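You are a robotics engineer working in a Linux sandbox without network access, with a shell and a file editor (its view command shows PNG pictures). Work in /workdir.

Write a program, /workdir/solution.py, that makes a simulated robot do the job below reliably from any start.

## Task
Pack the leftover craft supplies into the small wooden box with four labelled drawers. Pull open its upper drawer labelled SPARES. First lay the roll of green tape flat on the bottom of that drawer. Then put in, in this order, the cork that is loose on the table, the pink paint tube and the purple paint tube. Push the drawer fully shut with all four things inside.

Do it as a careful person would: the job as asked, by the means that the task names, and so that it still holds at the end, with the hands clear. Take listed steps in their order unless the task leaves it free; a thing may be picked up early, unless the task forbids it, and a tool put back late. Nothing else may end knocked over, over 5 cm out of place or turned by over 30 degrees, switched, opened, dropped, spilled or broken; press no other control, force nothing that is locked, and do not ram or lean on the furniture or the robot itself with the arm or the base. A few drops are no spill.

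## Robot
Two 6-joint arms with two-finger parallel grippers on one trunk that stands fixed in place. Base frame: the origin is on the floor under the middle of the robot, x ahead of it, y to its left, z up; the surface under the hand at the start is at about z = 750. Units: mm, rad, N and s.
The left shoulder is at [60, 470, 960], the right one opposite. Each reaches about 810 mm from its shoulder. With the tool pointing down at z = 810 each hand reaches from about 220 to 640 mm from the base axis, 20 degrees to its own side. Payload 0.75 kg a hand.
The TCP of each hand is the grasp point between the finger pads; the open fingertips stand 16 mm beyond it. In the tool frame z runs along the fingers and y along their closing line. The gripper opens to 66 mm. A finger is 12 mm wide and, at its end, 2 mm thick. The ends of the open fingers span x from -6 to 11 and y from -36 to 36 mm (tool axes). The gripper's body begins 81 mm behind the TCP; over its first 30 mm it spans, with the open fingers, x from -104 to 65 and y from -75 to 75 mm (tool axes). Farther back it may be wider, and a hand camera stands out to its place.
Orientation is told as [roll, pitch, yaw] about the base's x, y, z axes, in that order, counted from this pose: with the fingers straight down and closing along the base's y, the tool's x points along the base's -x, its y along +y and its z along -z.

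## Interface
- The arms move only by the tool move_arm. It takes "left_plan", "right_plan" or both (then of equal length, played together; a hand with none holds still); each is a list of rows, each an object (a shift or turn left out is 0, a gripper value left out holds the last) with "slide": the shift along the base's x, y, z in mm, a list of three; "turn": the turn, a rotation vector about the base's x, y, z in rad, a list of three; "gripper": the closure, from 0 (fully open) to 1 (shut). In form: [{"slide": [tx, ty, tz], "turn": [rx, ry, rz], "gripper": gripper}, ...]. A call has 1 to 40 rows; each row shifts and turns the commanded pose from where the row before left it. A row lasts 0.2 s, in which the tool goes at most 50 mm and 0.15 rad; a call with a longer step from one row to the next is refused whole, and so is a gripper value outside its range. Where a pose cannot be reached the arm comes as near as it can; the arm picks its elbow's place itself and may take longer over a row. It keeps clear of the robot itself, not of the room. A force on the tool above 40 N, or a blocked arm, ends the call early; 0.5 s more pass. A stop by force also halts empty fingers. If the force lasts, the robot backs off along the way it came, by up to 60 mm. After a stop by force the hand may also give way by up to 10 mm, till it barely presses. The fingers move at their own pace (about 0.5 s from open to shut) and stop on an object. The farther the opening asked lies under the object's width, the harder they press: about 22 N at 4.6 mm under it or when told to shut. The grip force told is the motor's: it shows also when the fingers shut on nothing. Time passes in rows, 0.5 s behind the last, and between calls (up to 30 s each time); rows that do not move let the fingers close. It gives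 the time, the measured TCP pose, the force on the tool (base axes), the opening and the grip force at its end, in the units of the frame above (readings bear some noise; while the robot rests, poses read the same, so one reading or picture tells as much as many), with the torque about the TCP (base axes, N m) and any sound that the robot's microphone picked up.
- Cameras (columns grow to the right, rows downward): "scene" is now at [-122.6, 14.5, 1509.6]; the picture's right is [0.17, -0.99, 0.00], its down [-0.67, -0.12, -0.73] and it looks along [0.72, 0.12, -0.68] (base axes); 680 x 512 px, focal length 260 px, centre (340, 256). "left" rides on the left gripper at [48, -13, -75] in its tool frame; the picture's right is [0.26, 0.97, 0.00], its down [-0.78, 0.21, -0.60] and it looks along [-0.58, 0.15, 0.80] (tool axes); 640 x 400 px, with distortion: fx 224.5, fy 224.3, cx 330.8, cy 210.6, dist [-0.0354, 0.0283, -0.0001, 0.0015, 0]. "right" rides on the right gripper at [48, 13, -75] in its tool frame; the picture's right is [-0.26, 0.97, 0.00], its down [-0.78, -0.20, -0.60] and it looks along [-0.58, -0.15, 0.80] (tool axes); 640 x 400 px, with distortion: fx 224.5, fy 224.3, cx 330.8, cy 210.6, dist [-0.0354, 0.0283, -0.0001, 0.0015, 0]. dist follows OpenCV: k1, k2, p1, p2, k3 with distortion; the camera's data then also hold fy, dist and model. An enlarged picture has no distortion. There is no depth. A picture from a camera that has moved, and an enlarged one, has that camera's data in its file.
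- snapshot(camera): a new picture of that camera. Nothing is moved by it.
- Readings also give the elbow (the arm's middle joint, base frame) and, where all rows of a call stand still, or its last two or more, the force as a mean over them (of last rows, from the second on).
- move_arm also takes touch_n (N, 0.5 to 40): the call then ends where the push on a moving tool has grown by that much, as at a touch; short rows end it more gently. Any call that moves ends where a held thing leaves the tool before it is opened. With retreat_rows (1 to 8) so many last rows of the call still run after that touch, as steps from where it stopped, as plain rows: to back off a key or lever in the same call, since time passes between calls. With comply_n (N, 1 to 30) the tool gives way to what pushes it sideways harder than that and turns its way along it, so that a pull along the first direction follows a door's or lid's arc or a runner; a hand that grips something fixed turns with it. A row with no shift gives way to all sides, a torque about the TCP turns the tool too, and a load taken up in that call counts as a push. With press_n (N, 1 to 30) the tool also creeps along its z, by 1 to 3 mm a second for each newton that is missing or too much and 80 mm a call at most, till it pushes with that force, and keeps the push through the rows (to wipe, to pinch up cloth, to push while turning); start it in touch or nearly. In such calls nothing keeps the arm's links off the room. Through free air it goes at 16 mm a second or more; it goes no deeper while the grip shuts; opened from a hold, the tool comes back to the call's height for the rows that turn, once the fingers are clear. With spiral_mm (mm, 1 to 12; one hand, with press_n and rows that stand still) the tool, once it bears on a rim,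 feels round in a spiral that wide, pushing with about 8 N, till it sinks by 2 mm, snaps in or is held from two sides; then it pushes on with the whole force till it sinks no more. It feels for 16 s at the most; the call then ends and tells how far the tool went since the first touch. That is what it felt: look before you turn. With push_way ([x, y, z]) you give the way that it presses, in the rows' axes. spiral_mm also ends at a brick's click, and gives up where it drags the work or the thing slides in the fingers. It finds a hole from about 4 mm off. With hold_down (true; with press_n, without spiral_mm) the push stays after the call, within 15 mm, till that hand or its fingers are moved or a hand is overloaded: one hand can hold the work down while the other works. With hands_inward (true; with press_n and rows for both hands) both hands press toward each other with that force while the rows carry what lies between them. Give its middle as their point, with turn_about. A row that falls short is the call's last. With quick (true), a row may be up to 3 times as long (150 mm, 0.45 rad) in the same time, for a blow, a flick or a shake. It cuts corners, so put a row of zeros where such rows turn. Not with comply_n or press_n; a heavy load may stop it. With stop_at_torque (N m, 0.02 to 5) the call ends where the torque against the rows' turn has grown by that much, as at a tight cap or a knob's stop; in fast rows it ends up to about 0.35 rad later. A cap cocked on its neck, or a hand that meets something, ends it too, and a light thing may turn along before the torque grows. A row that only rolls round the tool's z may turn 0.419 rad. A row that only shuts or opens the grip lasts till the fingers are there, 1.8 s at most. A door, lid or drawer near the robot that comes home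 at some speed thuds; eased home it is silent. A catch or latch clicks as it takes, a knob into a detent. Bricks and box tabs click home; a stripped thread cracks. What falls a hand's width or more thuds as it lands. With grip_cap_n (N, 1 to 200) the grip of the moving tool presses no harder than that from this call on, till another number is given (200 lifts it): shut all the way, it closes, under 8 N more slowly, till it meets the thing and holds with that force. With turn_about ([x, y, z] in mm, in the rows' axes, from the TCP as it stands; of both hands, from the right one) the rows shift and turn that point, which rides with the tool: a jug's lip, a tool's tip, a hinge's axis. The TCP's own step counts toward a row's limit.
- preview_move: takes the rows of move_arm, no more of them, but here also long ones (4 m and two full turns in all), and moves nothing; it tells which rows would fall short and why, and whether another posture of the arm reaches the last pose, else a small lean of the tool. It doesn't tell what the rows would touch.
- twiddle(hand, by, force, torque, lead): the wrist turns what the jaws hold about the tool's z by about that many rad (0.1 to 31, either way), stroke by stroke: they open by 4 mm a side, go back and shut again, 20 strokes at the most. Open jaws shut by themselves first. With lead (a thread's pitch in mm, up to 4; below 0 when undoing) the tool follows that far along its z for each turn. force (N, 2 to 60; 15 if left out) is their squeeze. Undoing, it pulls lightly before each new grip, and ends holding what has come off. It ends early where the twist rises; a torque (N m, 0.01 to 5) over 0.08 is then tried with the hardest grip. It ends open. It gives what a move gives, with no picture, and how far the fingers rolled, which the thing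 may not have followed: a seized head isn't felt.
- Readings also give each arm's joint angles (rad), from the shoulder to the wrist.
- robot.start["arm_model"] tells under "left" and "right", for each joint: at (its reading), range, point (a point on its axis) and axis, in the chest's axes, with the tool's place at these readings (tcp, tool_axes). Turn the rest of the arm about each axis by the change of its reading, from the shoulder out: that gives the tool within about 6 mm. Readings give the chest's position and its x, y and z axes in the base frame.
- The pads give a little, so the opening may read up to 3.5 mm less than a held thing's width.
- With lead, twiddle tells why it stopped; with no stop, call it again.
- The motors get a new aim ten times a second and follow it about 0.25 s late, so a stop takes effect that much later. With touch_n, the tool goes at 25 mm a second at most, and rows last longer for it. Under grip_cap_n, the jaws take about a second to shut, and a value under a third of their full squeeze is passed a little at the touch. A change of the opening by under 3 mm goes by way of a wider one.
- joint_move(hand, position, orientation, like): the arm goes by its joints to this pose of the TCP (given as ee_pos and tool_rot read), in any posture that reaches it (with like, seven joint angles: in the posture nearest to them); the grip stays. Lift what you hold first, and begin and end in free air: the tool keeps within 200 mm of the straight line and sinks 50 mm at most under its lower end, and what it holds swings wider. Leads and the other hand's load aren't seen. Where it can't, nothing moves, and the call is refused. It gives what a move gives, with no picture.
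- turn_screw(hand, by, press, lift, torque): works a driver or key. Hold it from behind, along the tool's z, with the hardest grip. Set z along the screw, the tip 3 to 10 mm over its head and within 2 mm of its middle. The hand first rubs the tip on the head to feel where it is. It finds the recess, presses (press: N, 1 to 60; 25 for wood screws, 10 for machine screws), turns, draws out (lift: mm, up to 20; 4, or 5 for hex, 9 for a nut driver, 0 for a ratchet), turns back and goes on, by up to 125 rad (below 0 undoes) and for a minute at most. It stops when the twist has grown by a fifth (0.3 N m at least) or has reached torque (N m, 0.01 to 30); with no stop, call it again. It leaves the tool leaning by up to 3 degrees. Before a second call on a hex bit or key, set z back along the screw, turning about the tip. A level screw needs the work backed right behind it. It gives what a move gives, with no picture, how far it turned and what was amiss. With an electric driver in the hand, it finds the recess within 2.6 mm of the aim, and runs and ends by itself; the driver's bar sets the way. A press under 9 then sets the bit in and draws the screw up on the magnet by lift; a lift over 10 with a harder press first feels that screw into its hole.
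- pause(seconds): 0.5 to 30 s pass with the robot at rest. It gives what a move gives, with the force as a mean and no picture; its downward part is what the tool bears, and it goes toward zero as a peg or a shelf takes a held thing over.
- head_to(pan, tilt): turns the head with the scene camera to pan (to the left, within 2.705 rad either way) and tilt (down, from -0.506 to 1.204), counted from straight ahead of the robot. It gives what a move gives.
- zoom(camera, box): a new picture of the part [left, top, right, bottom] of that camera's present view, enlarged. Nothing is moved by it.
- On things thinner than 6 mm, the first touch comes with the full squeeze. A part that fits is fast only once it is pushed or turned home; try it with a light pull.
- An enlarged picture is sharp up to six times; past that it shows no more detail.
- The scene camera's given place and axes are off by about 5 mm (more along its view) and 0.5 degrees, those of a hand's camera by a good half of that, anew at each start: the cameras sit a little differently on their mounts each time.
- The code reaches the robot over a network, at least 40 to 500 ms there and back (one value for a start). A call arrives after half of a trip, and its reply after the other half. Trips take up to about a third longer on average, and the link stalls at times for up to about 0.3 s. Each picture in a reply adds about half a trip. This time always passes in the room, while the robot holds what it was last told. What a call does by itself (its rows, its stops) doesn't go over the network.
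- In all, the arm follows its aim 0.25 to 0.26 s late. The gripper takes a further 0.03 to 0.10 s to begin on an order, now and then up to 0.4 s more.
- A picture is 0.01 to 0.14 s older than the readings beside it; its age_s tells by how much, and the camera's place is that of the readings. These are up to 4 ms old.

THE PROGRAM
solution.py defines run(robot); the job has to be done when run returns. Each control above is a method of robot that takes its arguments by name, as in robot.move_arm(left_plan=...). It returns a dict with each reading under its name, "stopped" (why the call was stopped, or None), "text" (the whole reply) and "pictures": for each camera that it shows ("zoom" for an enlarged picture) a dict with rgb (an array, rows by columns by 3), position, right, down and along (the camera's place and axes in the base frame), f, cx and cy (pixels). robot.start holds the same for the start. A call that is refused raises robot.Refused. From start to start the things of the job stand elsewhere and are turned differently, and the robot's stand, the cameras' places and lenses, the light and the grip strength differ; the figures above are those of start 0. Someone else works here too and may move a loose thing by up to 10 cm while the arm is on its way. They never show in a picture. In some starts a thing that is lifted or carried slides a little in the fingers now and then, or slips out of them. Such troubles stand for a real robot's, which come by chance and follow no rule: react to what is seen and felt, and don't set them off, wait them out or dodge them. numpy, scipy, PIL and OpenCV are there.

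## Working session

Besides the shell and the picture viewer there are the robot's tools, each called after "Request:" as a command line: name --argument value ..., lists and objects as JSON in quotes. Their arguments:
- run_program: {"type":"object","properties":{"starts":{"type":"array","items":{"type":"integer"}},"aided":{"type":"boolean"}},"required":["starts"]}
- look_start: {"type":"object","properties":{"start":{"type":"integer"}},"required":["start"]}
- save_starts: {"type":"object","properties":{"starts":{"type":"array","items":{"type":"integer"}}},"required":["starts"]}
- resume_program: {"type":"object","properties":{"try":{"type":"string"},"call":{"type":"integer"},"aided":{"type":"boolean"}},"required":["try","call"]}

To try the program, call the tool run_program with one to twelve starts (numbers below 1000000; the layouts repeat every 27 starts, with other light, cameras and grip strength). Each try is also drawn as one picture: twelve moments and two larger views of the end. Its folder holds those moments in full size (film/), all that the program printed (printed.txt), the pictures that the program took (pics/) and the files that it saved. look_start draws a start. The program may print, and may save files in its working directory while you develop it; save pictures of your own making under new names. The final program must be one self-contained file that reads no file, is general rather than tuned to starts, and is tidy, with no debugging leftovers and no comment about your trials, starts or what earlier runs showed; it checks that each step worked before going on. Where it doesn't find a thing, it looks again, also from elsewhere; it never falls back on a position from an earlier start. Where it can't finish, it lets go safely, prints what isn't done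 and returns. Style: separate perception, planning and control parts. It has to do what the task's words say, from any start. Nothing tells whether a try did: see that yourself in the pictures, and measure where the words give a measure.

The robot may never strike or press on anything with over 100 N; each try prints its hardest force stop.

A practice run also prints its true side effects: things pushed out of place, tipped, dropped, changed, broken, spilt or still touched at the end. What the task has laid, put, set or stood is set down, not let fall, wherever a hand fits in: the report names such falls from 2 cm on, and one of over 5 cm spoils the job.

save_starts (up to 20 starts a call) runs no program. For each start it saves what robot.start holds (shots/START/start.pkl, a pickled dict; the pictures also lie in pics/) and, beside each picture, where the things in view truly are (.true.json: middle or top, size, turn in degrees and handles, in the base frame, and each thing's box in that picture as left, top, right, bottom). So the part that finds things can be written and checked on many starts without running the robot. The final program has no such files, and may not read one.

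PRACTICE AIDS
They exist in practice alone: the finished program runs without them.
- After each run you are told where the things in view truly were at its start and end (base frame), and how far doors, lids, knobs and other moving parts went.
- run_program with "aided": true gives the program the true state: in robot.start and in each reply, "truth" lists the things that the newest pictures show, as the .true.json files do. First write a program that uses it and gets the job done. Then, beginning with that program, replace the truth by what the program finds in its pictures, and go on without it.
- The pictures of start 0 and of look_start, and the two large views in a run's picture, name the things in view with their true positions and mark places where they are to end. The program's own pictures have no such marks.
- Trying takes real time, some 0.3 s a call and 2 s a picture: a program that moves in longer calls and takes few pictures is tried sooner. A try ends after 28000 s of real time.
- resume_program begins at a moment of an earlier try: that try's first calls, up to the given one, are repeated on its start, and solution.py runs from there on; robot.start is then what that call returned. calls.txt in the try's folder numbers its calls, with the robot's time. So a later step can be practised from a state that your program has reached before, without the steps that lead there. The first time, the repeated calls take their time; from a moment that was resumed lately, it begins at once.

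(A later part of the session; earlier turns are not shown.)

View /workdir/view/scenes0.png

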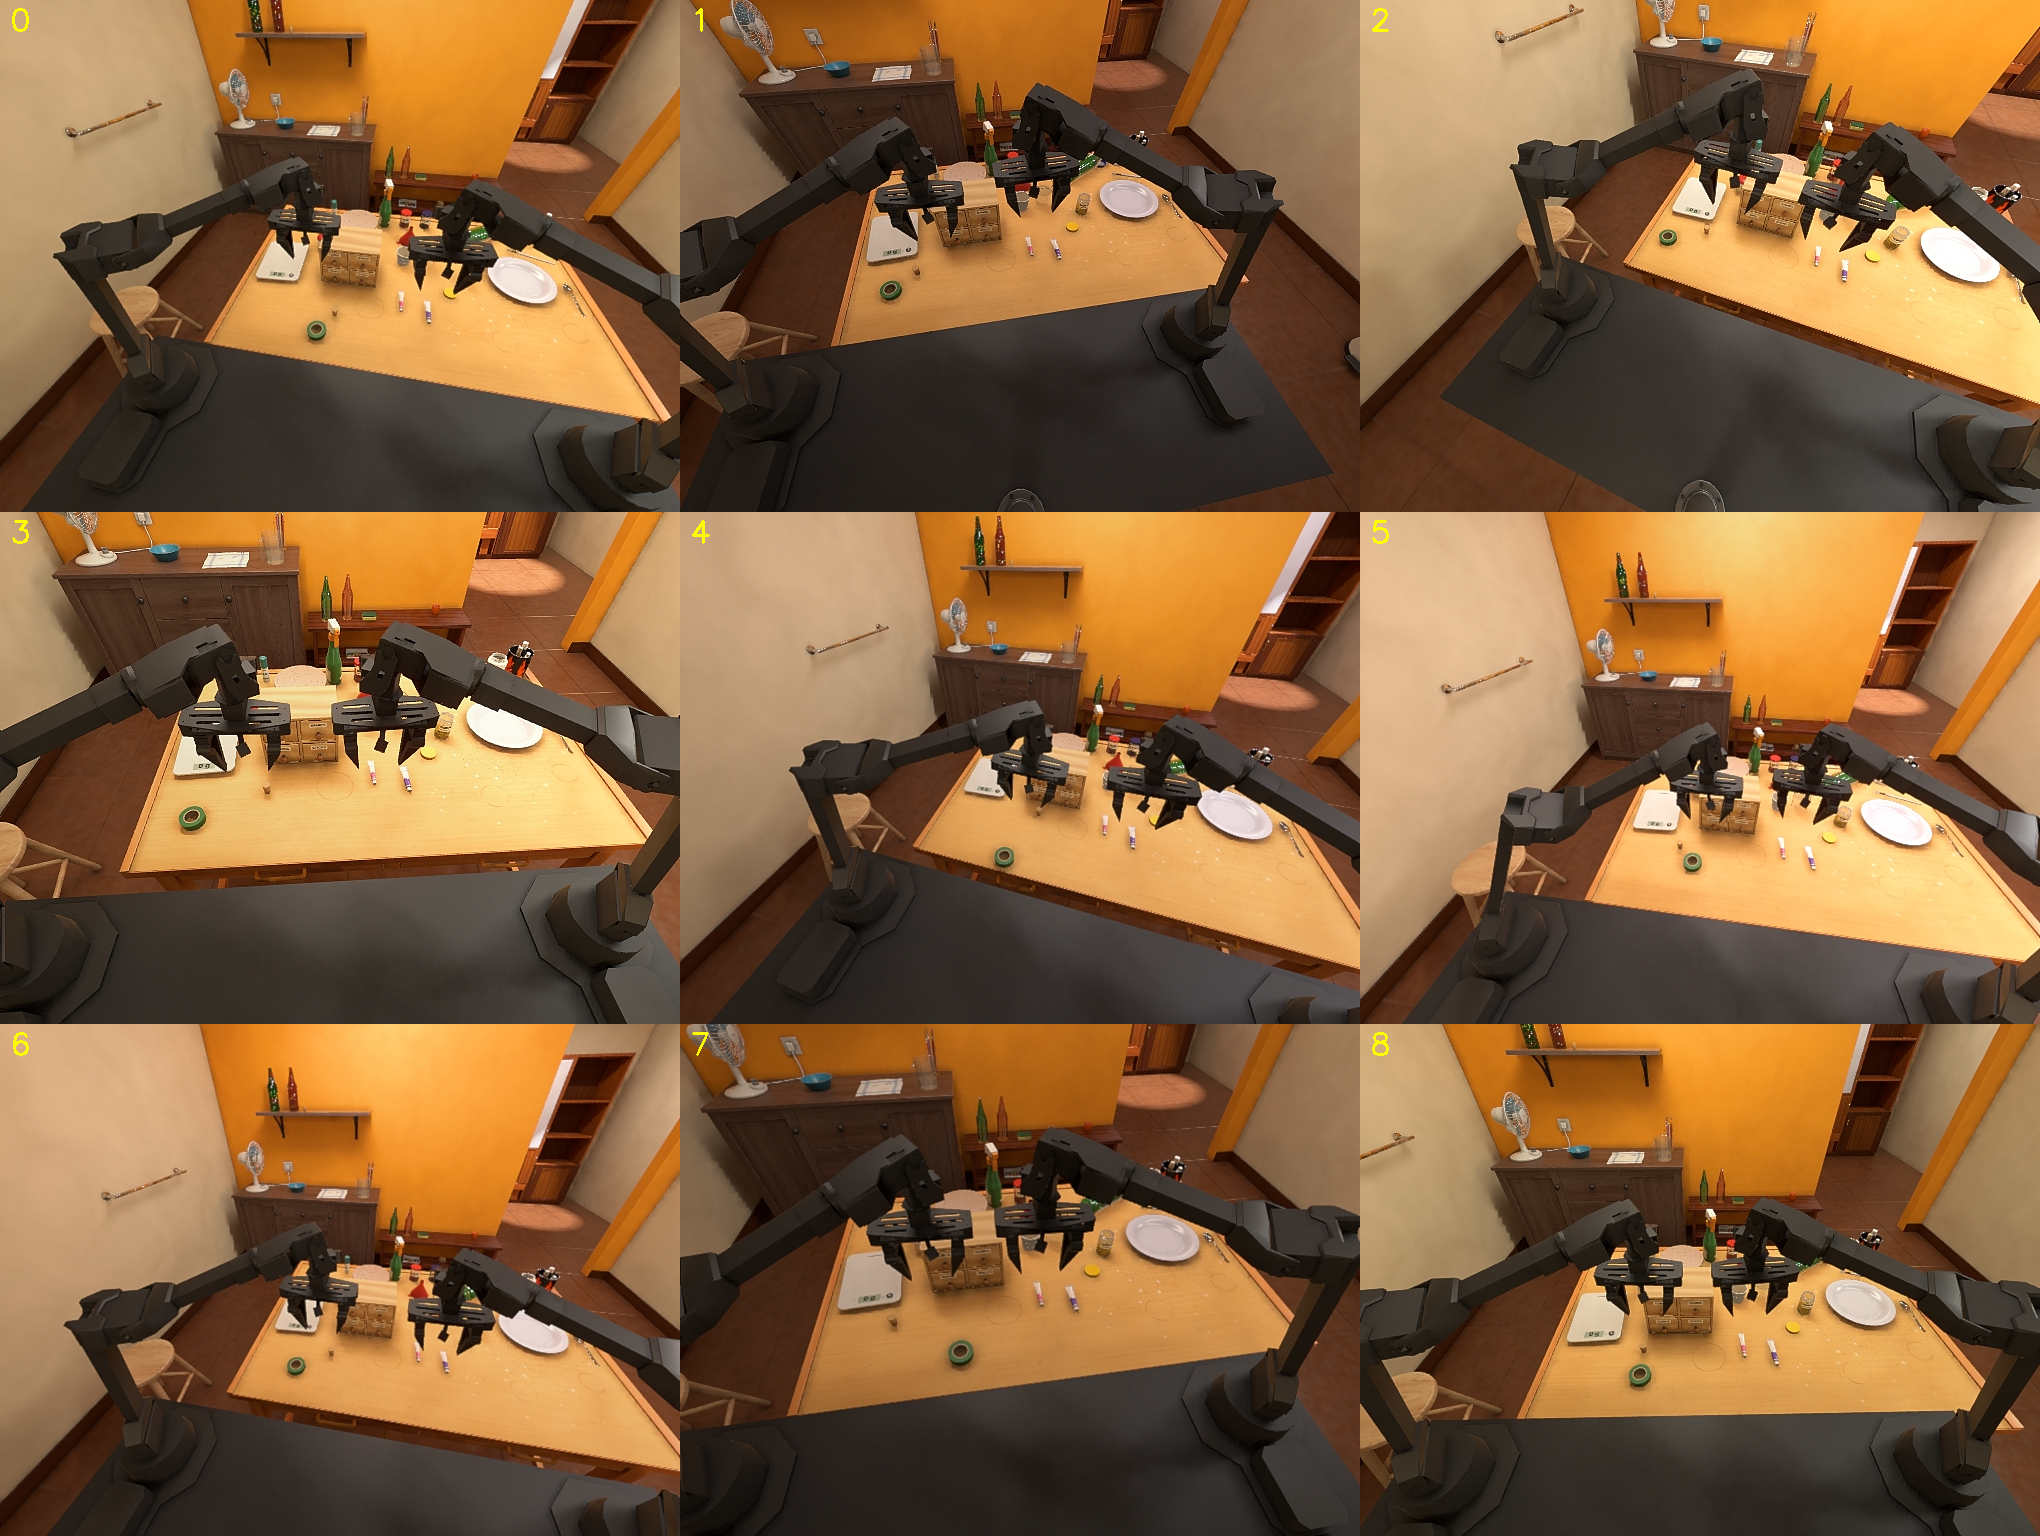

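View /workdir/view/scenes2.png

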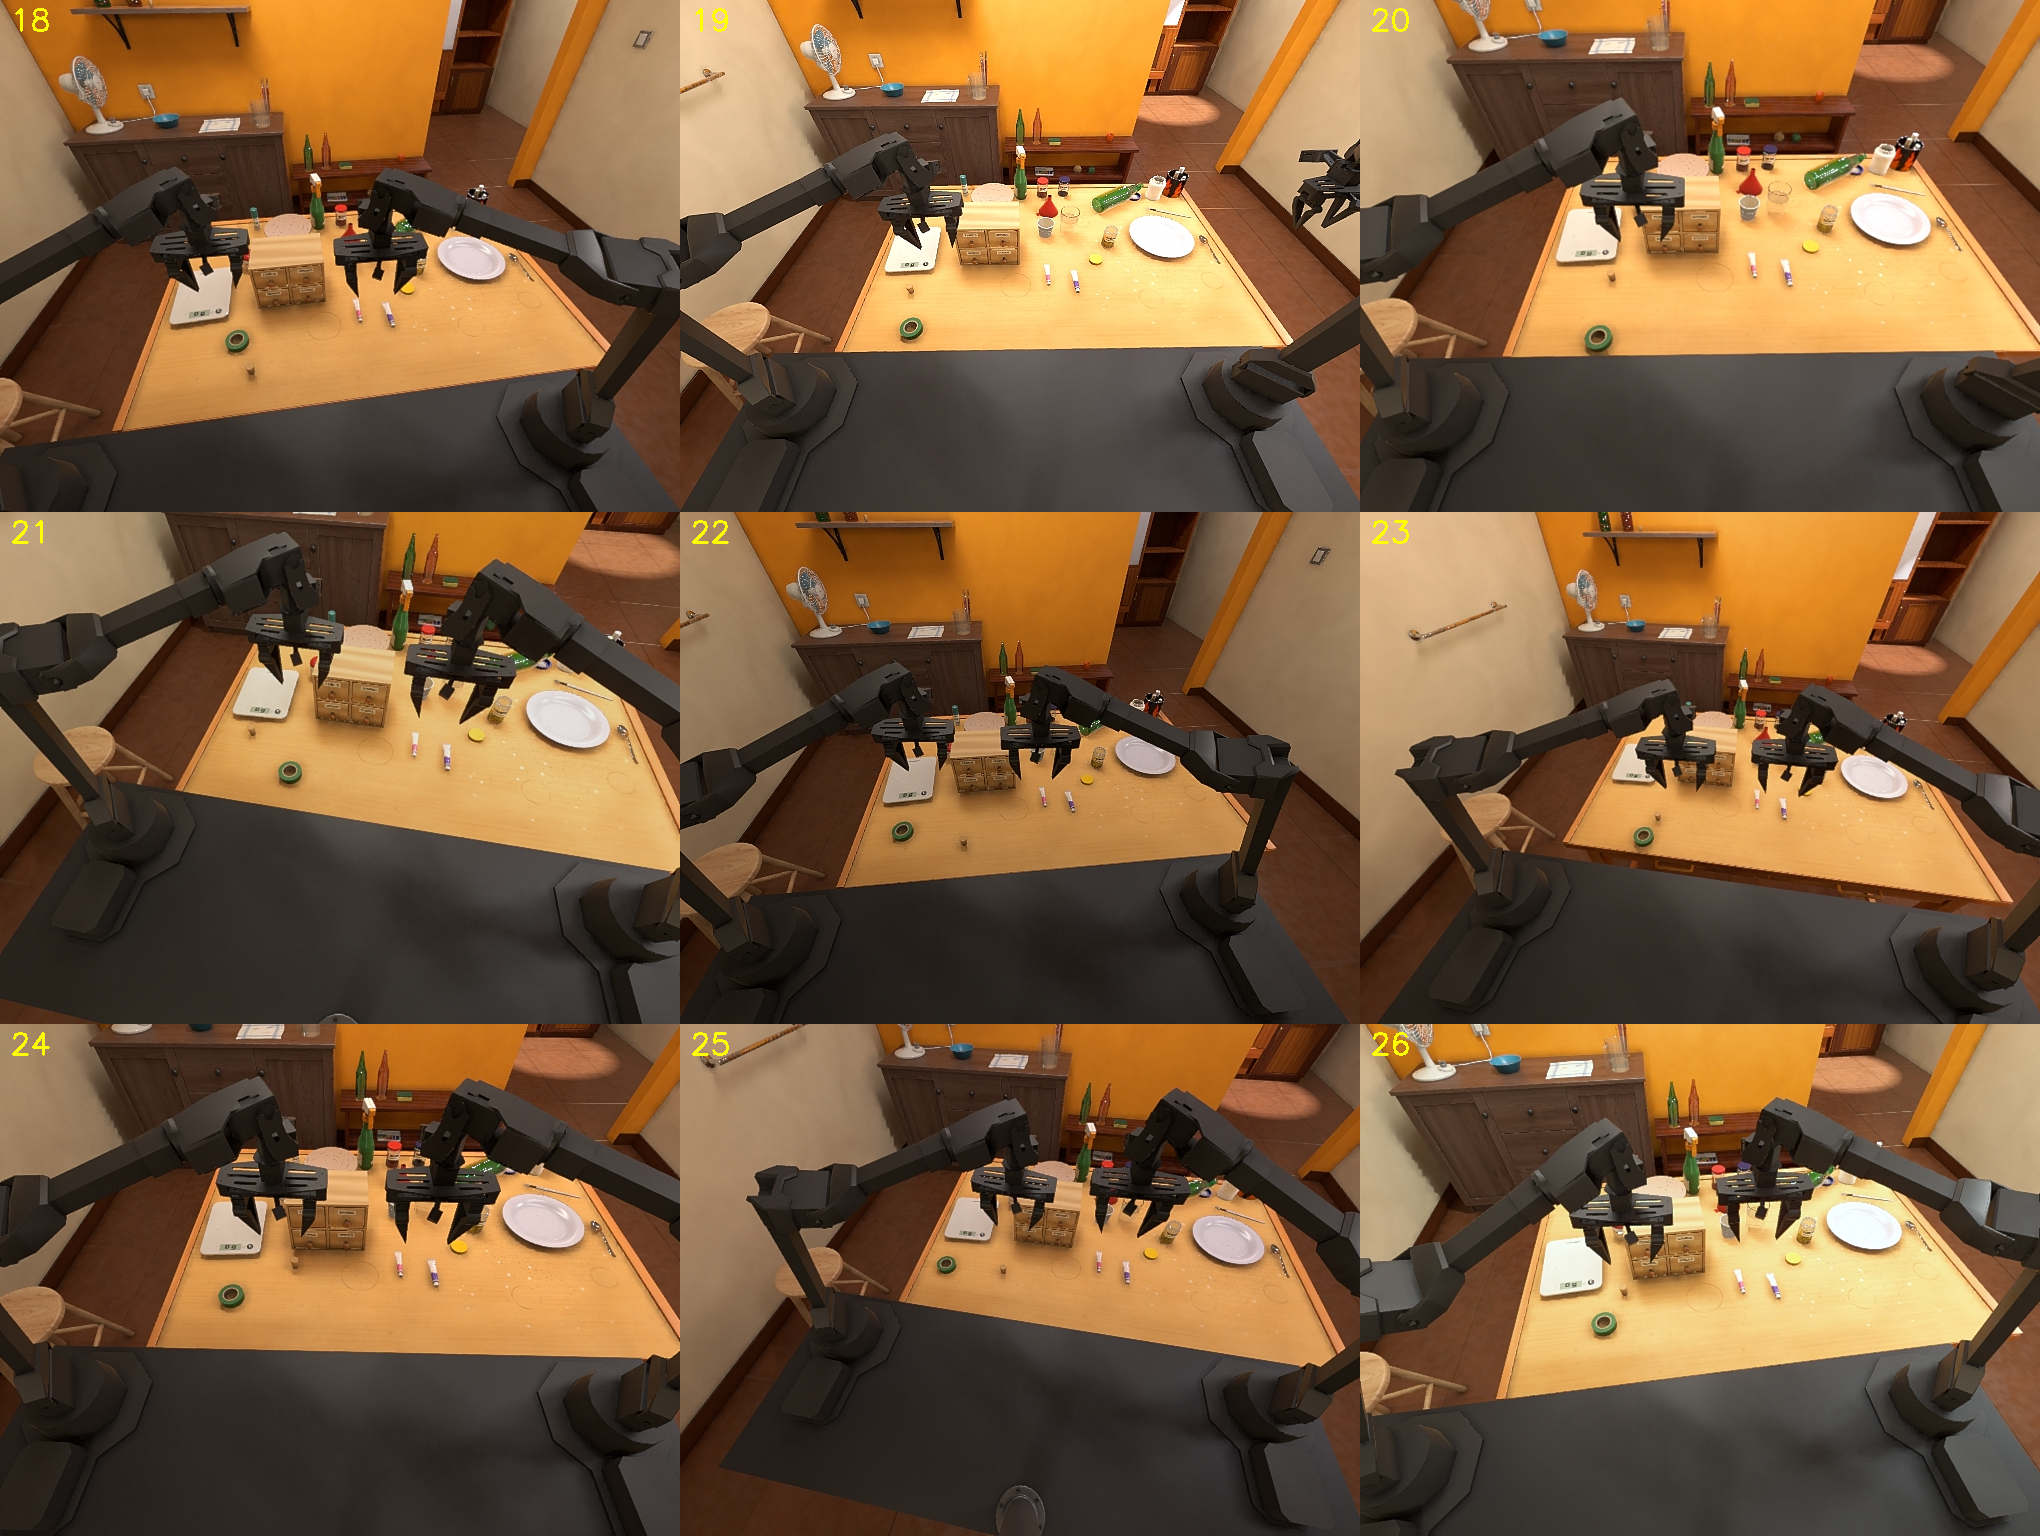

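```bash
cd /workdir; cat > solution.py <<'E'
import numpy as np, time, pickle
from scipy.spatial.transform import Rotation as Rot
def show(r):
    print({k:v for k,v in r.items() if k not in('pictures','text','arm_model','truth')}, list(r.get('pictures',{})))
def run(robot):
    s=robot.start
    print(s.get('truth'))
    print(dir(robot))
    L=np.array([330,330,1050.])-np.array(s['left_ee_pos']); R=np.array([330,-330,1050.])-np.array(s['right_ee_pos'])
    n=8
    r=robot.move_arm(left_plan=[{'slide':list(L/n)}]*n,right_plan=[{'slide':list(R/n)}]*n)
    show(r); print(r['text'])
    r=robot.head_to(pan=0.1,tilt=0.8); show(r)
    r=robot.snapshot(camera='scene'); show(r)
    p=r['pictures']['scene']
    def proj(P):
        d=np.array(P)-p['position']; return p['cx']+p['f']*d@p['right']/(d@p['along']), p['cy']+p['f']*d@p['down']/(d@p['along'])
    for P in ([550,100,840],[350,150,760],[460,-150,755]):
        u,v=proj(P)
        r=robot.zoom(camera='scene',box=[int(u-57),int(v-43),int(u+57),int(v+43)]); show(r); print(r['text'])
        print({k:(v.shape if k=='rgb' else v) for k,v in r['pictures']['zoom'].items()})
    r=robot.zoom(camera='left',box=[100,100,300,300]); print({k:(v.shape if k=='rgb' else v) for k,v in r['pictures']['zoom'].items()})
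    print(r.get('truth'))
    r=robot.preview_move(left_plan=[{'slide':[200,-280,-180],'turn':[0,-0.8,0]}]); print(r)
E
```

```text
(no output)
```

Request:
run_program --starts '[0]' --aided true

```text
start 0: the program ran to its end; ended at 6 s after 8 calls; force stops 0; side effects: none; picture: runs/004_start0/film.png
truly, at the start (base frame, mm): spares drawer middle [594.0, 49.0, 867.0], slid to 0.0 (shut 0.0, open 95.0); insulating tape middle [312.0, 169.0, 759.0], turned 24.0 degrees; bottle cork middle [388.0, 124.0, 766.0], turned -141.0 degrees; pink paint tube middle [484.0, -99.0, 754.0], turned -90.0 degrees; purple paint tube middle [454.0, -190.0, 755.0], turned -90.0 degrees; tubes drawer middle [594.0, 151.0, 867.0], slid to 0.0 (shut 0.0, open 95.0); purple paint tube cap middle [409.0, -190.0, 758.0], turned -90.0 degrees; pink paint tube cap middle [440.0, -99.0, 757.0], turned -90.0 degrees; mini drawer chest middle [600.0, 100.0, 835.0], turned -90.0 degrees; kitchen scale tare button middle [522.0, 320.0, 769.0], slid to -0.0 (shut 0.0, open 2.0); corks drawer middle [594.0, 151.0, 785.0], slid to 0.0 (shut 0.0, open 95.0); sticks drawer middle [594.0, 49.0, 785.0], slid to 0.0 (shut 0.0, open 95.0)
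truly, at the end (base frame, mm): spares drawer middle [594.0, 49.0, 867.0], slid to 0.0 (shut 0.0, open 95.0); insulating tape middle [312.0, 169.0, 759.0], turned 24.0 degrees; bottle cork middle [388.0, 124.0, 766.0], turned -141.0 degrees; pink paint tube middle [484.0, -99.0, 754.0], turned -90.0 degrees; purple paint tube middle [454.0, -190.0, 755.0], turned -90.0 degrees; purple paint tube cap middle [409.0, -190.0, 758.0], turned -90.0 degrees; kitchen scale tare button middle [522.0, 320.0, 769.0], slid to -0.0 (shut 0.0, open 2.0); tubes drawer middle [594.0, 151.0, 867.0], slid to 0.0 (shut 0.0, open 95.0); yellow sand jar lid middle [545.0, -275.0, 755.0], turned -90.0 degrees; pink paint tube cap middle [440.0, -99.0, 757.0], turned -90.0 degrees; yellow sand jar middle [625.0, -335.0, 789.0], turned -98.0 degrees; kitchen scale middle [605.0, 380.0, 759.0], turned -87.0 degrees; corks drawer middle [594.0, 151.0, 785.0], slid to 0.0 (shut 0.0, open 95.0); mini drawer chest middle [600.0, 100.0, 835.0], turned -90.0 degrees
truly, parts that move: spares drawer slides from 0 (shut) to 95 (open) mm: 0 at the start, 0 to 0 on the way, 0 at the end; tubes drawer slides from 0 (shut) to 95 (open) mm: 0 at the start, 0 to 0 on the way, 0 at the end; kitchen scale tare button slides from 0 (shut) to 2 (open) mm: -0 at the start, -0 to -0 on the way, -0 at the end; corks drawer slides from 0 (shut) to 95 (open) mm: 0 at the start, 0 to 0 on the way, 0 at the end; sticks drawer slides from 0 (shut) to 95 (open) mm: 0 at the start, 0 to 0 on the way, 0 at the end
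.0], 'now': 0.0, 'shut_open': [0.0, 95.0]}, {'name': 'mini drawer chest', 'centre': [600.0, 100.0, 835.0], 'size': [210.0, 140.0, 170.0], 'yaw': -90.0, 'tilt': 0, 'foot_top_z': [750.0, 920.0]}]
{'stopped': None, 'text': 'every row is in reach', 'every row is in reach': '', 'truth': [{'name': 'spares drawer', 'centre': [594.0, 49.0, 867.0], 'handles': [[514.0, 49.0, 866.0]], 'moves': 'slides', 'axis': [-1.0, 0.0, 0.0], 'now': 0.0, 'shut_open': [0.0, 95.0]}, {'name': 'insulating tape', 'centre': [312.0, 169.0, 759.0], 'size': [62.0, 62.0, 19.0], 'yaw': 24.0, 'tilt': 0, 'foot_top_z': [750.0, 769.0]}, {'name': 'bottle cork', 'centre': [388.0, 124.0, 766.0], 'size': [22.0, 22.0, 32.0], 'yaw': -141.0, 'tilt': 0, 'foot_top_z': [750.0, 782.0]}, {'name': 'pink paint tube', 'centre': [484.0, -99.0, 754.0], 'size': [19.0, 13.0, 93.0], 'yaw': -90.0, 'tilt': 86, 'foot_top_z': [744.0, 764.0]}, {'name': 'purple paint tube', 'centre': [454.0, -190.0, 755.0], 'size': [22.0, 15.0, 94.0], 'yaw': -90.0, 'tilt': 87, 'foot_top_z': [745.0, 765.0]}, {'name': 'purple paint tube cap', 'centre': [409.0, -190.0, 758.0], 'size': [13.0, 12.0, 10.0], 'yaw': -90.0, 'tilt': 87, 'foot_top_z': [751.0, 764.0]}, {'name': 'kitchen scale tare button', 'centre': [522.0, 320.0, 769.0], 'handles': [[522.0, 320.0, 771.0]], 'moves': 'slides', 'axis': [0.0, 0.0, -1.0], 'now': -0.0, 'shut_open': [0.0, 2.0]}, {'name': 'tubes drawer', 'centre': [594.0, 151.0, 867.0], 'handles': [[514.0, 151.0, 866.0]], 'moves': 'slides', 'axis': [-1.0, 0.0, 0.0], 'now': 0.0, 'shut_open': [0.0, 95.0]}, {'name': 'yellow sand jar lid', 'centre': [545.0, -275.0, 755.0], 'size': [48.0, 47.0, 11.0], 'yaw': -90.0, 'tilt': 0, 'foot_top_z': [750.0, 761.0]}, {'name': 'pink paint tube cap', 'centre': [440.0, -99.0, 757.0], 'size': [11.0, 11.0, 10.0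], 'yaw': -90.0, 'tilt': 86, 'foot_top_z': [751.0, 763.0]}, {'name': 'yellow sand jar', 'centre': [625.0, -335.0, 789.0], 'size': [47.0, 47.0, 78.0], 'yaw': -98.0, 'tilt': 0, 'foot_top_z': [750.0, 828.0]}, {'name': 'kitchen scale', 'centre': [605.0, 380.0, 759.0], 'size': [170.0, 220.0, 18.0], 'yaw': -87.0, 'tilt': 0, 'foot_top_z': [750.0, 768.0]}, {'name': 'corks drawer', 'centre': [594.0, 151.0, 785.0], 'handles': [[514.0, 151.0, 785.0]], 'moves': 'slides', 'axis': [-1.0, 0.0, 0.0], 'now': 0.0, 'shut_open': [0.0, 95.0]}, {'name': 'mini drawer chest', 'centre': [600.0, 100.0, 835.0], 'size': [210.0, 140.0, 170.0], 'yaw': -90.0, 'tilt': 0, 'foot_top_z': [750.0, 920.0]}], 'pictures': {}}
```

```bash
cd /workdir/runs/004_start0; ls -R .; cat calls.txt; cut -c1-1200 printed.txt | head -70
```

```text
.:
calls.txt
film
film.png
pics
printed.txt
solution.py

./film:
00_0s.png
01_0s.png
02_0s.png
03_4s.png
04_4s.png
05_4s.png
06_4s.png
07_4s.png
08_4s.png
09_6s.png
10_6s.png
11_6s.png

./pics:
000_left.json
000_left.png
000_right.json
000_right.png
000_scene.json
000_scene.png
003_scene.json
003_scene.png
004_zoom.json
004_zoom.png
005_zoom.json
005_zoom.png
006_zoom.json
006_zoom.png
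007_zoom.json
007_zoom.png
1 2.4 s move_arm
2 3.6 s head_to
3 3.9 s snapshot
4 4.2 s zoom
5 4.5 s zoom
6 4.8 s zoom
7 5.1 s zoom
8 5.4 s preview_move
[{'name': 'spares drawer', 'centre': [594.0, 49.0, 867.0], 'handles': [[514.0, 49.0, 866.0]], 'moves': 'slides', 'axis': [-1.0, 0.0, 0.0], 'now': 0.0, 'shut_open': [0.0, 95.0]}, {'name': 'insulating tape', 'centre': [312.0, 169.0, 759.0], 'size': [62.0, 62.0, 19.0], 'yaw': 24.0, 'tilt': 0, 'foot_top_z': [750.0, 769.0]}, {'name': 'bottle cork', 'centre': [388.0, 124.0, 766.0], 'size': [22.0, 22.0, 32.0], 'yaw': -141.0, 'tilt': 0, 'foot_top_z': [750.0, 782.0]}, {'name': 'pink paint tube', 'centre': [484.0, -99.0, 754.0], 'size': [19.0, 13.0, 93.0], 'yaw': -90.0, 'tilt': 86, 'foot_top_z': [744.0, 764.0]}, {'name': 'purple paint tube', 'centre': [454.0, -190.0, 755.0], 'size': [22.0, 15.0, 94.0], 'yaw': -90.0, 'tilt': 87, 'foot_top_z': [745.0, 765.0]}, {'name': 'tubes drawer', 'centre': [594.0, 151.0, 867.0], 'handles': [[514.0, 151.0, 866.0]], 'moves': 'slides', 'axis': [-1.0, 0.0, 0.0], 'now': 0.0, 'shut_open': [0.0, 95.0]}, {'name': 'purple paint tube cap', 'centre': [409.0, -190.0, 758.0], 'size': [13.0, 12.0, 10.0], 'yaw': -90.0, 'tilt': 87, 'foot_top_z': [751.0, 764.0]}, {'name': 'pink paint tube cap', 'centre': [440.0, -99.0, 757.0], 'size': [11.0, 11.0, 10.0], 'yaw': -90.0, 'ti
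['Refused', '__class__', '__delattr__', '__dict__', '__dir__', '__doc__', '__eq__', '__firstlineno__', '__format__', '__ge__', '__getattr__', '__getattribute__', '__getstate__', '__gt__', '__hash__', '__init__', '__init_subclass__', '__le__', '__lt__', '__module__', '__ne__', '__new__', '__reduce__', '__reduce_ex__', '__repr__', '__setattr__', '__sizeof__', '__static_attributes__', '__str__', '__subclasshook__', '__weakref__', '_answer', '_n', 'start']
{'stopped': None, 'time_s': 2.4, 'left_ee_pos': [330.3, 329.7, 1047.3], 'left_tool_rot': [0.009, 0.023, 0.0], 'left_force': [12.2, -8.2, 6.3], 'left_moment': [0.29, 0.35, 0.05], 'left_gripper_width': 66.2, 'left_gripper_force': 0.1, 'left_joint angles': [0.478, -0.164, 0.0, 1.796, 0.002, 1.534, 0.476], 'left_elbow': [70.5, 465.0, 1269.2], 'right_ee_pos': [329.2, -327.6, 1049.8], 'right_tool_rot': [-0.005, 0.026, 0.0], 'right_force': [13.3, 7.4, 6.7], 'right_moment': [-0.28, 0.36, 0.01], 'right_gripper_width': 65.9, 'right_gripper_force': 0.0, 'right_joint angles': [0.482, -0.162, 0.0, 1.787, 0.007, 1.543, 0.482], 'right_elbow': [66.6, -467.7, 1265.7], "left joints allow a turn about the tool's z of": [3.491, -2.443], "right joints allow a turn about the tool's z of": [2.443, -3.491], 'chest position': [0.1, 0.0, 960.0], 'chest axes': [[1.0, 0.0, 0.0], [0.0, 1.0, 0.0], [0.0, 0.0, 1.0]], 'head pan, tilt': [0.171, 0.749]} []
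time_s: 2.4
left_ee_pos: [330.3, 329.7, 1047.3]
left_tool_rot: [0.009, 0.023, 0.0]
left_force: [12.2, -8.2, 6.3]
left_moment: [0.29, 0.35, 0.05]
left_gripper_width: 66.2
left_gripper_force: 0.1
left_joint angles: [0.478, -0.164, 0.0, 1.796, 0.002, 1.534, 0.476]
left_elbow: [70.5, 465.0, 1269.2]
right_ee_pos: [329.2, -327.6, 1049.8]
right_tool_rot: [-0.005, 0.026, 0.0]
right_force: [13.3, 7.4, 6.7]
right_moment: [-0.28, 0.36, 0.01]
right_gripper_width: 65.9
right_gripper_force: 0.0
right_joint angles: [0.482, -0.162, 0.0, 1.787, 0.007, 1.543, 0.482]
right_elbow: [66.6, -467.7, 1265.7]
left joints allow a turn about the tool's z of: [3.491, -2.443]
right joints allow a turn about the tool's z of: [2.443, -3.491]
chest position: [0.1, 0.0, 960.0]
chest axes: [[1.0, 0.0, 0.0], [0.0, 1.0, 0.0], [0.0, 0.0, 1.0]]
head pan, tilt: [0.171, 0.749]
{'stopped': None, 'time_s': 3.6, 'left_ee_pos': [330.3, 329.8, 1047.1], 'left_tool_rot': [0.009, 0.023, 0.0], 'left_force': [11.5, -6.7, 6.0], 'left_moment': [0.29, 0.36, 0.05], 'left_gripper_width': 66.2, 'left_gripper_force': 0.0, 'left_joint angles': [0.476, -0.164, 0.0, 1.798, 0.002, 1.532, 0.476], 'left_elbow': [69.8, 464.8, 1267.2], 'right_ee_pos': [329.4, -327.7, 1049.4], 'right_tool_rot': [-0.005, 0.023, 0.0], 'right_force': [12.9, 7.0, 6.4], 'right_moment': [-0.15, 0.46, -0.01], 'right_gripper_width': 65.9, 'right_gripper_force': 0.0, 'right_joint angles': [0.482, -0.164, 0.0, 1.791, 0.007, 1.539, 0.482], 'right_elbow': [72.7, -467.3, 1266.2], 'chest position': [0.1, 0.0, 960.0], 'chest axes': [[1.0, 0.0, 0.0], [0.0, 1.0, 0.0], [0.0, 0.0, 1.0]], 'head pan, tilt': [0.099, 0.798]} []
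{'stopped': None, 'taken': ''} ['scene']
{'stopped': None, '5.95 times; it has an f, cx and cy of its own': ''} ['zoom']
5.95 times; it has an f, cx and cy of its own
{'position': array([-124.1,    8.3, 1505.5]), 'right': array([ 0.0999, -0.995 ,  0.    ]), 'down': array([-0.7118, -0.0715, -0.6987]), 'along': array([ 0.6952,  0.0698, -0.7154]), 'f': 1546.4, 'cx': 381.7, 'cy': 291.7, 'age_s': 0.046, 'rgb': (512, 680, 3)}
{'stopped': None, '5.95 times; it has an f, cx and cy of its own': ''} ['zoom']
5.95 times; it has an f, cx and cy of its own
{'position': array([-124.1,    8.3, 1505.5]), 'right': array([ 0.0999, -0.995 ,  0.    ]), 'down': array([-0.7118, -0.0715, -0.6987]), 'along': array([ 0.6952,  0.0698, -0.7154]), 'f': 1546.4, 'cx': 506.7, 'cy': -47.6, 'age_s': 0.044, 'rgb': (512, 680, 3)}
{'stopped': None, '5.95 times; it has an f, cx and cy of its own': ''} ['zoom']
5.95 times; it has an f, cx and cy of its own
{'position': array([-124.1,    8.3, 1505.5]), 'right': array([ 0.0999, -0.995 ,  0.    ]), 'down': array([-0.7118, -0.0715, -0.6987]), 'along': array([ 0.6952,  0.0698, -0.7154]), 'f': 1546.4, 'cx': -17.2, 'cy': 59.5, 'age_s': 0.044, 'rgb': (512, 680, 3)}
{'position': array([ 283.2,  315.3, 1122.8]), 'right': array([-0.2555,  0.9667,  0.0144]), 'down': array([0.7886, 0.1999, 0.5816]), 'along': array([ 0.5594,  0.1599, -0.8134]), 'f': 439.4, 'cx': 578.1, 'cy': 219.3, 'age_s': 0.05, 'rgb': (397, 640, 3)}
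[{'name': 'spares drawer', 'centre': [594.0, 49.0, 867.0], 'handles': [[514.0, 49.0, 866.0]], 'moves': 'slides', 'axis': [-1.0, 0.0, 0.0], 'now': 0.0, 'shut_open': [0.0, 95.0]}, {'name': 'insulating tape', 'centre': [312.0, 169.0, 759.0], 'size': [62.0, 62.0, 19.0], 'yaw': 24.0, 'tilt': 0, 'foot_top_z': [750.0, 769.0]}, {'name': 'bottle cork', 'centre': [388.0, 124.0, 766.0], 'size': [22.0, 22.0, 32.0], 'yaw': -141.0, 'tilt': 0, 'foot_top_z': [750.0, 782.0]}, {'name': 'pink paint tube', 'centre': [484.0, -99.0, 754.0], 'size': [19.0, 13.0, 93.0], 'yaw': -90.0, 'tilt': 86, 'foot_top_z': [744.0, 764.0]}, {'name': 'purple paint tube', 'centre': [454.0, -190.0, 755.0], 'size': [22.0, 15.0, 94.0], 'yaw': -90.0, 'tilt': 87, 'foot_top_z': [745.0, 765.0]}, {'name': 'purple paint tube cap', 'centre': [409.0, -190.0, 758.0], 'size': [13.0, 12.0, 10.0], 'yaw': -90.0, 'tilt': 87, 'foot_top_z': [751.0, 764.0]}, {'name': 'kitchen scale tare button', 'centre': [522.0, 320.0, 769.0], 'handles': [[522.0, 320.0, 771.0]], 'moves': 'slides', 'axis': [0.0, 0.0, -1.0], 'now': -0.0, 'shut_open': [0.0, 2.0]}, {'name': 'tubes drawer', 'centre': [594.0, 151.0, 867.0], 'handles': [[514.0, 151.0, 866.0]], 'mo
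{'stopped': None, 'text': 'every row is in reach', 'every row is in reach': '', 'truth': [{'name': 'spares drawer', 'centre': [594.0, 49.0, 867.0], 'handles': [[514.0, 49.0, 866.0]], 'moves': 'slides', 'axis': [-1.0, 0.0, 0.0], 'now': 0.0, 'shut_open': [0.0, 95.0]}, {'name': 'insulating tape', 'centre': [312.0, 169.0, 759.0], 'size': [62.0, 62.0, 19.0], 'yaw': 24.0, 'tilt': 0, 'foot_top_z': [750.0, 769.0]}, {'name': 'bottle cork', 'centre': [388.0, 124.0, 766.0], 'size': [22.0, 22.0, 32.0], 'yaw': -141.0, 'tilt': 0, 'foot_top_z': [750.0, 782.0]}, {'name': 'pink paint tube', 'centre': [484.0, -99.0, 754.0], 'size': [19.0, 13.0, 93.0], 'yaw': -90.0, 'tilt': 86, 'foot_top_z': [744.0, 764.0]}, {'name': 'purple paint tube', 'centre': [454.0, -190.0, 755.0], 'size': [22.0, 15.0, 94.0], 'yaw': -90.0, 'tilt': 87, 'foot_top_z': [745.0, 765.0]}, {'name': 'purple paint tube cap', 'centre': [409.0, -190.0, 758.0], 'size': [13.0, 12.0, 10.0], 'yaw': -90.0, 'tilt': 87, 'foot_top_z': [751.0, 764.0]}, {'name': 'kitchen scale tare button', 'centre': [522.0, 320.0, 769.0], 'handles': [[522.0, 320.0, 771.0]], 'moves': 'slides', 'axis': [0.0, 0.0, -1.0], 'now': -0.0, 'shut_open': [0.0, 2.0]}, {'name':
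```

```bash
cd /workdir/runs/004_start0; python3 -c "
import cv2,numpy as np
a=[cv2.imread(f'pics/{n}.png') for n in ('003_scene','004_zoom','005_zoom','006_zoom')]
cv2.imwrite('/workdir/view/a.png',np.vstack([np.hstack(a[:2]),np.hstack(a[2:])]))"
```

```text
(no output)
```

View /workdir/view/a.png

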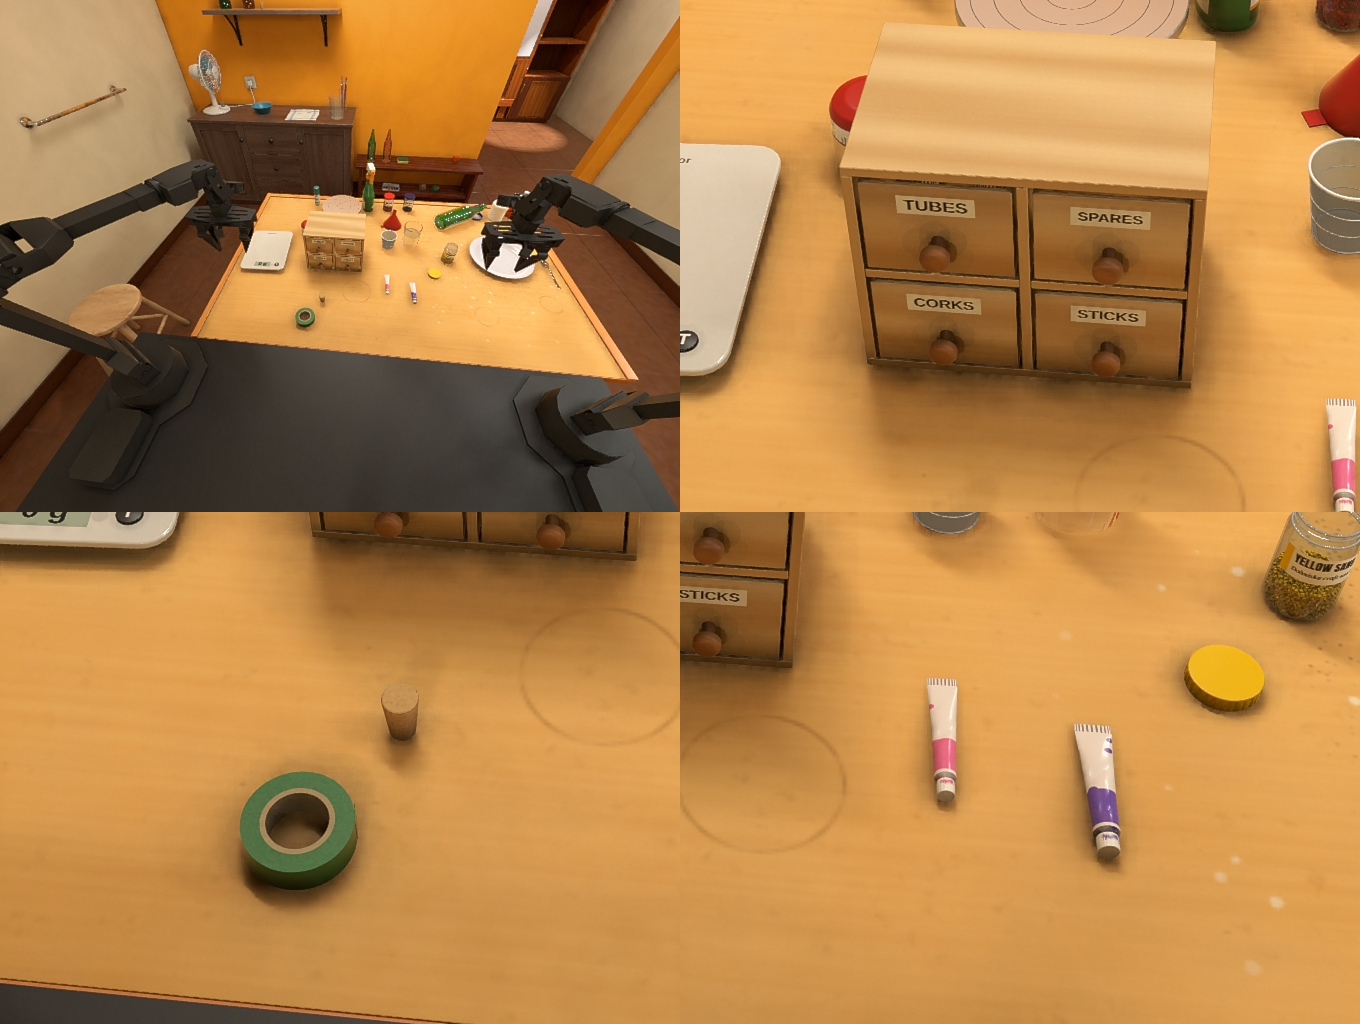

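View /workdir/runs/004_start0/film.png

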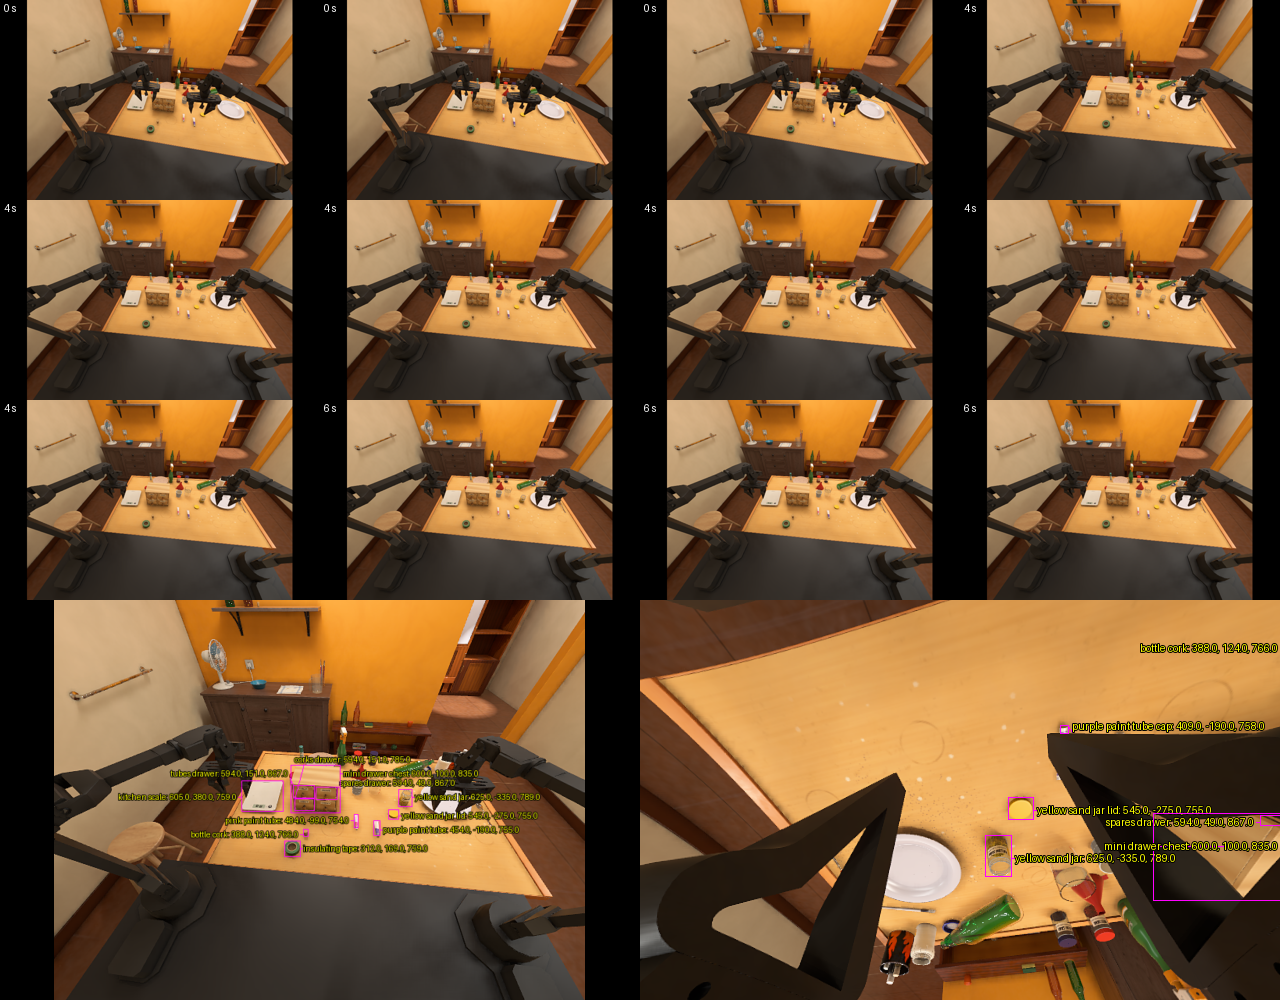

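```bash
cd /workdir; mkdir -p lib; cat > lib/base.py <<'E'
import numpy as np, time, pickle
from scipy.spatial.transform import Rotation as Rot
R0=np.diag([-1.,1.,-1.])
def rotm(rpy): return Rot.from_euler('xyz',rpy).as_matrix()@R0
def frame(z,y):
    z=np.array(z,float); z/=np.linalg.norm(z); y=np.array(y,float); y-=z*(y@z); y/=np.linalg.norm(y)
    return np.c_[np.cross(y,z),y,z]
def proj(p,P):
    d=np.array(P)-p['position']; return p['cx']+p['f']*d@p['right']/(d@p['along']), p['cy']+p['f']*d@p['down']/(d@p['along'])
class Bot:
    def __init__(s,robot):
        s.r=robot; s.last=robot.start; s.log=[]
        s.cmd={h:[np.array(s.last[h+'_ee_pos']),rotm(s.last[h+'_tool_rot'])] for h in('left','right')}
    def pose(s,h): return np.array(s.last[h+'_ee_pos']),rotm(s.last[h+'_tool_rot'])
    def go(s,h,p,R=None,grip=None,step=40,**kw):
        p0,Rr=s.cmd[h]; R=Rr if R is None else R; p=np.array(p,float)
        rv=Rot.from_matrix(R@Rr.T).as_rotvec(); n=int(max(1,np.ceil(np.linalg.norm(p-p0)/step),np.ceil(np.linalg.norm(rv)/0.12)))
        row={'slide':list((p-p0)/n),'turn':list(rv/n)}
        if grip is not None: row['gripper']=grip
        while n>0:
            s.last=s.r.move_arm(**{h+'_plan':[row]*min(n,40)},**kw); n-=40
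        s.cmd[h]=[p,R]
        q,Q=s.pose(h)
        print(h,'cmd',p.round(1),'err',(q-p).round(1),np.degrees(Rot.from_matrix(Q@R.T).as_rotvec()).round(1),'F',s.last[h+'_force'],'w',s.last[h+'_gripper_width'],'q',s.last[h+'_joint angles'],s.last['stopped'])
        return s.last
    def keep(s,r,tag):
        for c,p in r['pictures'].items():
            s.log.append((tag,c,p,{k:v for k,v in s.last.items() if k not in('pictures','text')},{h:[a.copy() for a in v] for h,v in s.cmd.items()},r.get('truth')))
            return p
    def snap(s,c,tag=''): return s.keep(s.r.snapshot(camera=c),tag)
    def zoom(s,p,P,half,tag='',cam='scene'):
        u,v=proj(p,P); return s.keep(s.r.zoom(camera=cam,box=[int(u-half),int(v-half*.753),int(u+half),int(v+half*.753)]),tag)
    def save(s): pickle.dump(s.log,open('log.pkl','wb'))
E
cat > /tmp/exp.py <<'E'
def run(robot):
    b=Bot(robot)
    b.go('right',[330,-380,1050])
    b.last=robot.head_to(pan=0.0,tilt=0.8)
    p=b.snap('scene')
    al=p['along']
    P=p['position']+al*560
    for k,g in ((0,0),(0,1),(1,1),(2,1),(2,0),(-1,0)):
        y=np.cos(k*np.pi/4*2/2)*np.array(p['down'])+np.sin(k*np.pi/4)*al
        b.go('left',P+[0,-40,0],frame([0,-1,0],y),grip=g)
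        b.last=robot.pause(seconds=1)
        b.zoom(p,P+[0,40,0],75,f'{k}{g}')
        b.snap('left',f'{k}{g}')
    b.save()
E
cat lib/base.py /tmp/exp.py > solution.py
```

```text
(no output)
```

Request:
run_program --starts '[0]'

```text
start 0: the program ran to its end; ended at 33 s after 27 calls; force stops 0; side effects: none; picture: runs/005_start0/film.png
truly, at the start (base frame, mm): spares drawer middle [594.0, 49.0, 867.0], slid to 0.0 (shut 0.0, open 95.0); insulating tape middle [312.0, 169.0, 759.0], turned 24.0 degrees; bottle cork middle [388.0, 124.0, 766.0], turned -141.0 degrees; pink paint tube middle [484.0, -99.0, 754.0], turned -90.0 degrees; purple paint tube middle [454.0, -190.0, 755.0], turned -90.0 degrees; tubes drawer middle [594.0, 151.0, 867.0], slid to 0.0 (shut 0.0, open 95.0); purple paint tube cap middle [409.0, -190.0, 758.0], turned -90.0 degrees; pink paint tube cap middle [440.0, -99.0, 757.0], turned -90.0 degrees; mini drawer chest middle [600.0, 100.0, 835.0], turned -90.0 degrees; kitchen scale tare button middle [522.0, 320.0, 769.0], slid to -0.0 (shut 0.0, open 2.0); corks drawer middle [594.0, 151.0, 785.0], slid to 0.0 (shut 0.0, open 95.0); sticks drawer middle [594.0, 49.0, 785.0], slid to 0.0 (shut 0.0, open 95.0)
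truly, at the end (base frame, mm): spares drawer middle [594.0, 49.0, 867.0], slid to 0.0 (shut 0.0, open 95.0); insulating tape middle [312.0, 169.0, 759.0], turned 24.0 degrees; bottle cork middle [388.0, 124.0, 766.0], turned -141.0 degrees; pink paint tube middle [484.0, -99.0, 754.0], turned -90.0 degrees; purple paint tube middle [454.0, -190.0, 755.0], turned -90.0 degrees; purple paint tube cap middle [409.0, -190.0, 758.0], turned -90.0 degrees; yellow sand jar lid middle [545.0, -275.0, 755.0], turned -90.0 degrees; pink paint tube cap middle [440.0, -99.0, 757.0], turned -90.0 degrees; yellow sand jar middle [625.0, -335.0, 789.0], turned -98.0 degrees; tubes drawer middle [594.0, 151.0, 867.0], slid to 0.0 (shut 0.0, open 95.0); orange paint tube middle [594.0, 131.0, 850.0], turned -90.0 degrees
truly, parts that move: spares drawer slides from 0 (shut) to 95 (open) mm: 0 at the start, 0 to 0 on the way, 0 at the end; tubes drawer slides from 0 (shut) to 95 (open) mm: 0 at the start, 0 to 0 on the way, 0 at the end; kitchen scale tare button slides from 0 (shut) to 2 (open) mm: -0 at the start, -0 to -0 on the way, -0 at the end; corks drawer slides from 0 (shut) to 95 (open) mm: 0 at the start, 0 to 0 on the way, 0 at the end; sticks drawer slides from 0 (shut) to 95 (open) mm: 0 at the start, 0 to 0 on the way, 0 at the end
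right cmd [ 330. -380. 1050.] err [-1.2  2.  -0.8] [0.4 1.3 0.1] F [13.8, 4.7, 7.4] w 65.9 q [0.325, -0.229, 0.0, 1.855, 0.009, 1.541, 0.321] None
left cmd [ 266.7  -39.8 1103.9] err [1.4 1.  3.9] [ 0.8 -0.2  1.2] F [2.5, -3.0, 6.6] w 66.2 q [0.988, 0.15, 0.0, 1.897, 2.185, 0.71, 0.037] None
left cmd [ 266.7  -39.8 1103.9] err [0.9 0.3 2.8] [ 0.6 -0.1  1.3] F [-0.4, 2.1, 3.7] w 0.2 q [0.99, 0.152, 0.0, 1.901, 2.197, 0.714, 0.028] None
left cmd [ 266.7  -39.8 1103.9] err [0.5 0.2 2.9] [-0.4  0.4  0.8] F [0.4, -1.7, 6.9] w 0.2 q [0.988, 0.159, 0.0, 1.902, 2.211, 0.738, -0.768] None
left cmd [ 266.7  -39.8 1103.9] err [-0.9  1.1  0.7] [-0.3  0.6  0.1] F [-5.1, 5.4, 3.0] w 0.2 q [0.984, 0.162, 0.0, 1.904, 2.199, 0.752, -1.541] None
left cmd [ 266.7  -39.8 1103.9] err [-1.2  0.8  0.2] [-0.1  0.2 -0.1] F [-4.7, 6.9, 0.3] w 65.9 q [0.984, 0.164, 0.0, 1.902, 2.19, 0.752, -1.541] None
left cmd [ 266.7  -39.8 1103.9] err [ 0.6 -0.4 -8.5] [2.4 0.4 0.9] F [-2.9, 0.9, -2.3] w 65.9 q [0.99, 0.164, 0.0, 1.902, 2.169, 0.707, 0.834] None
```

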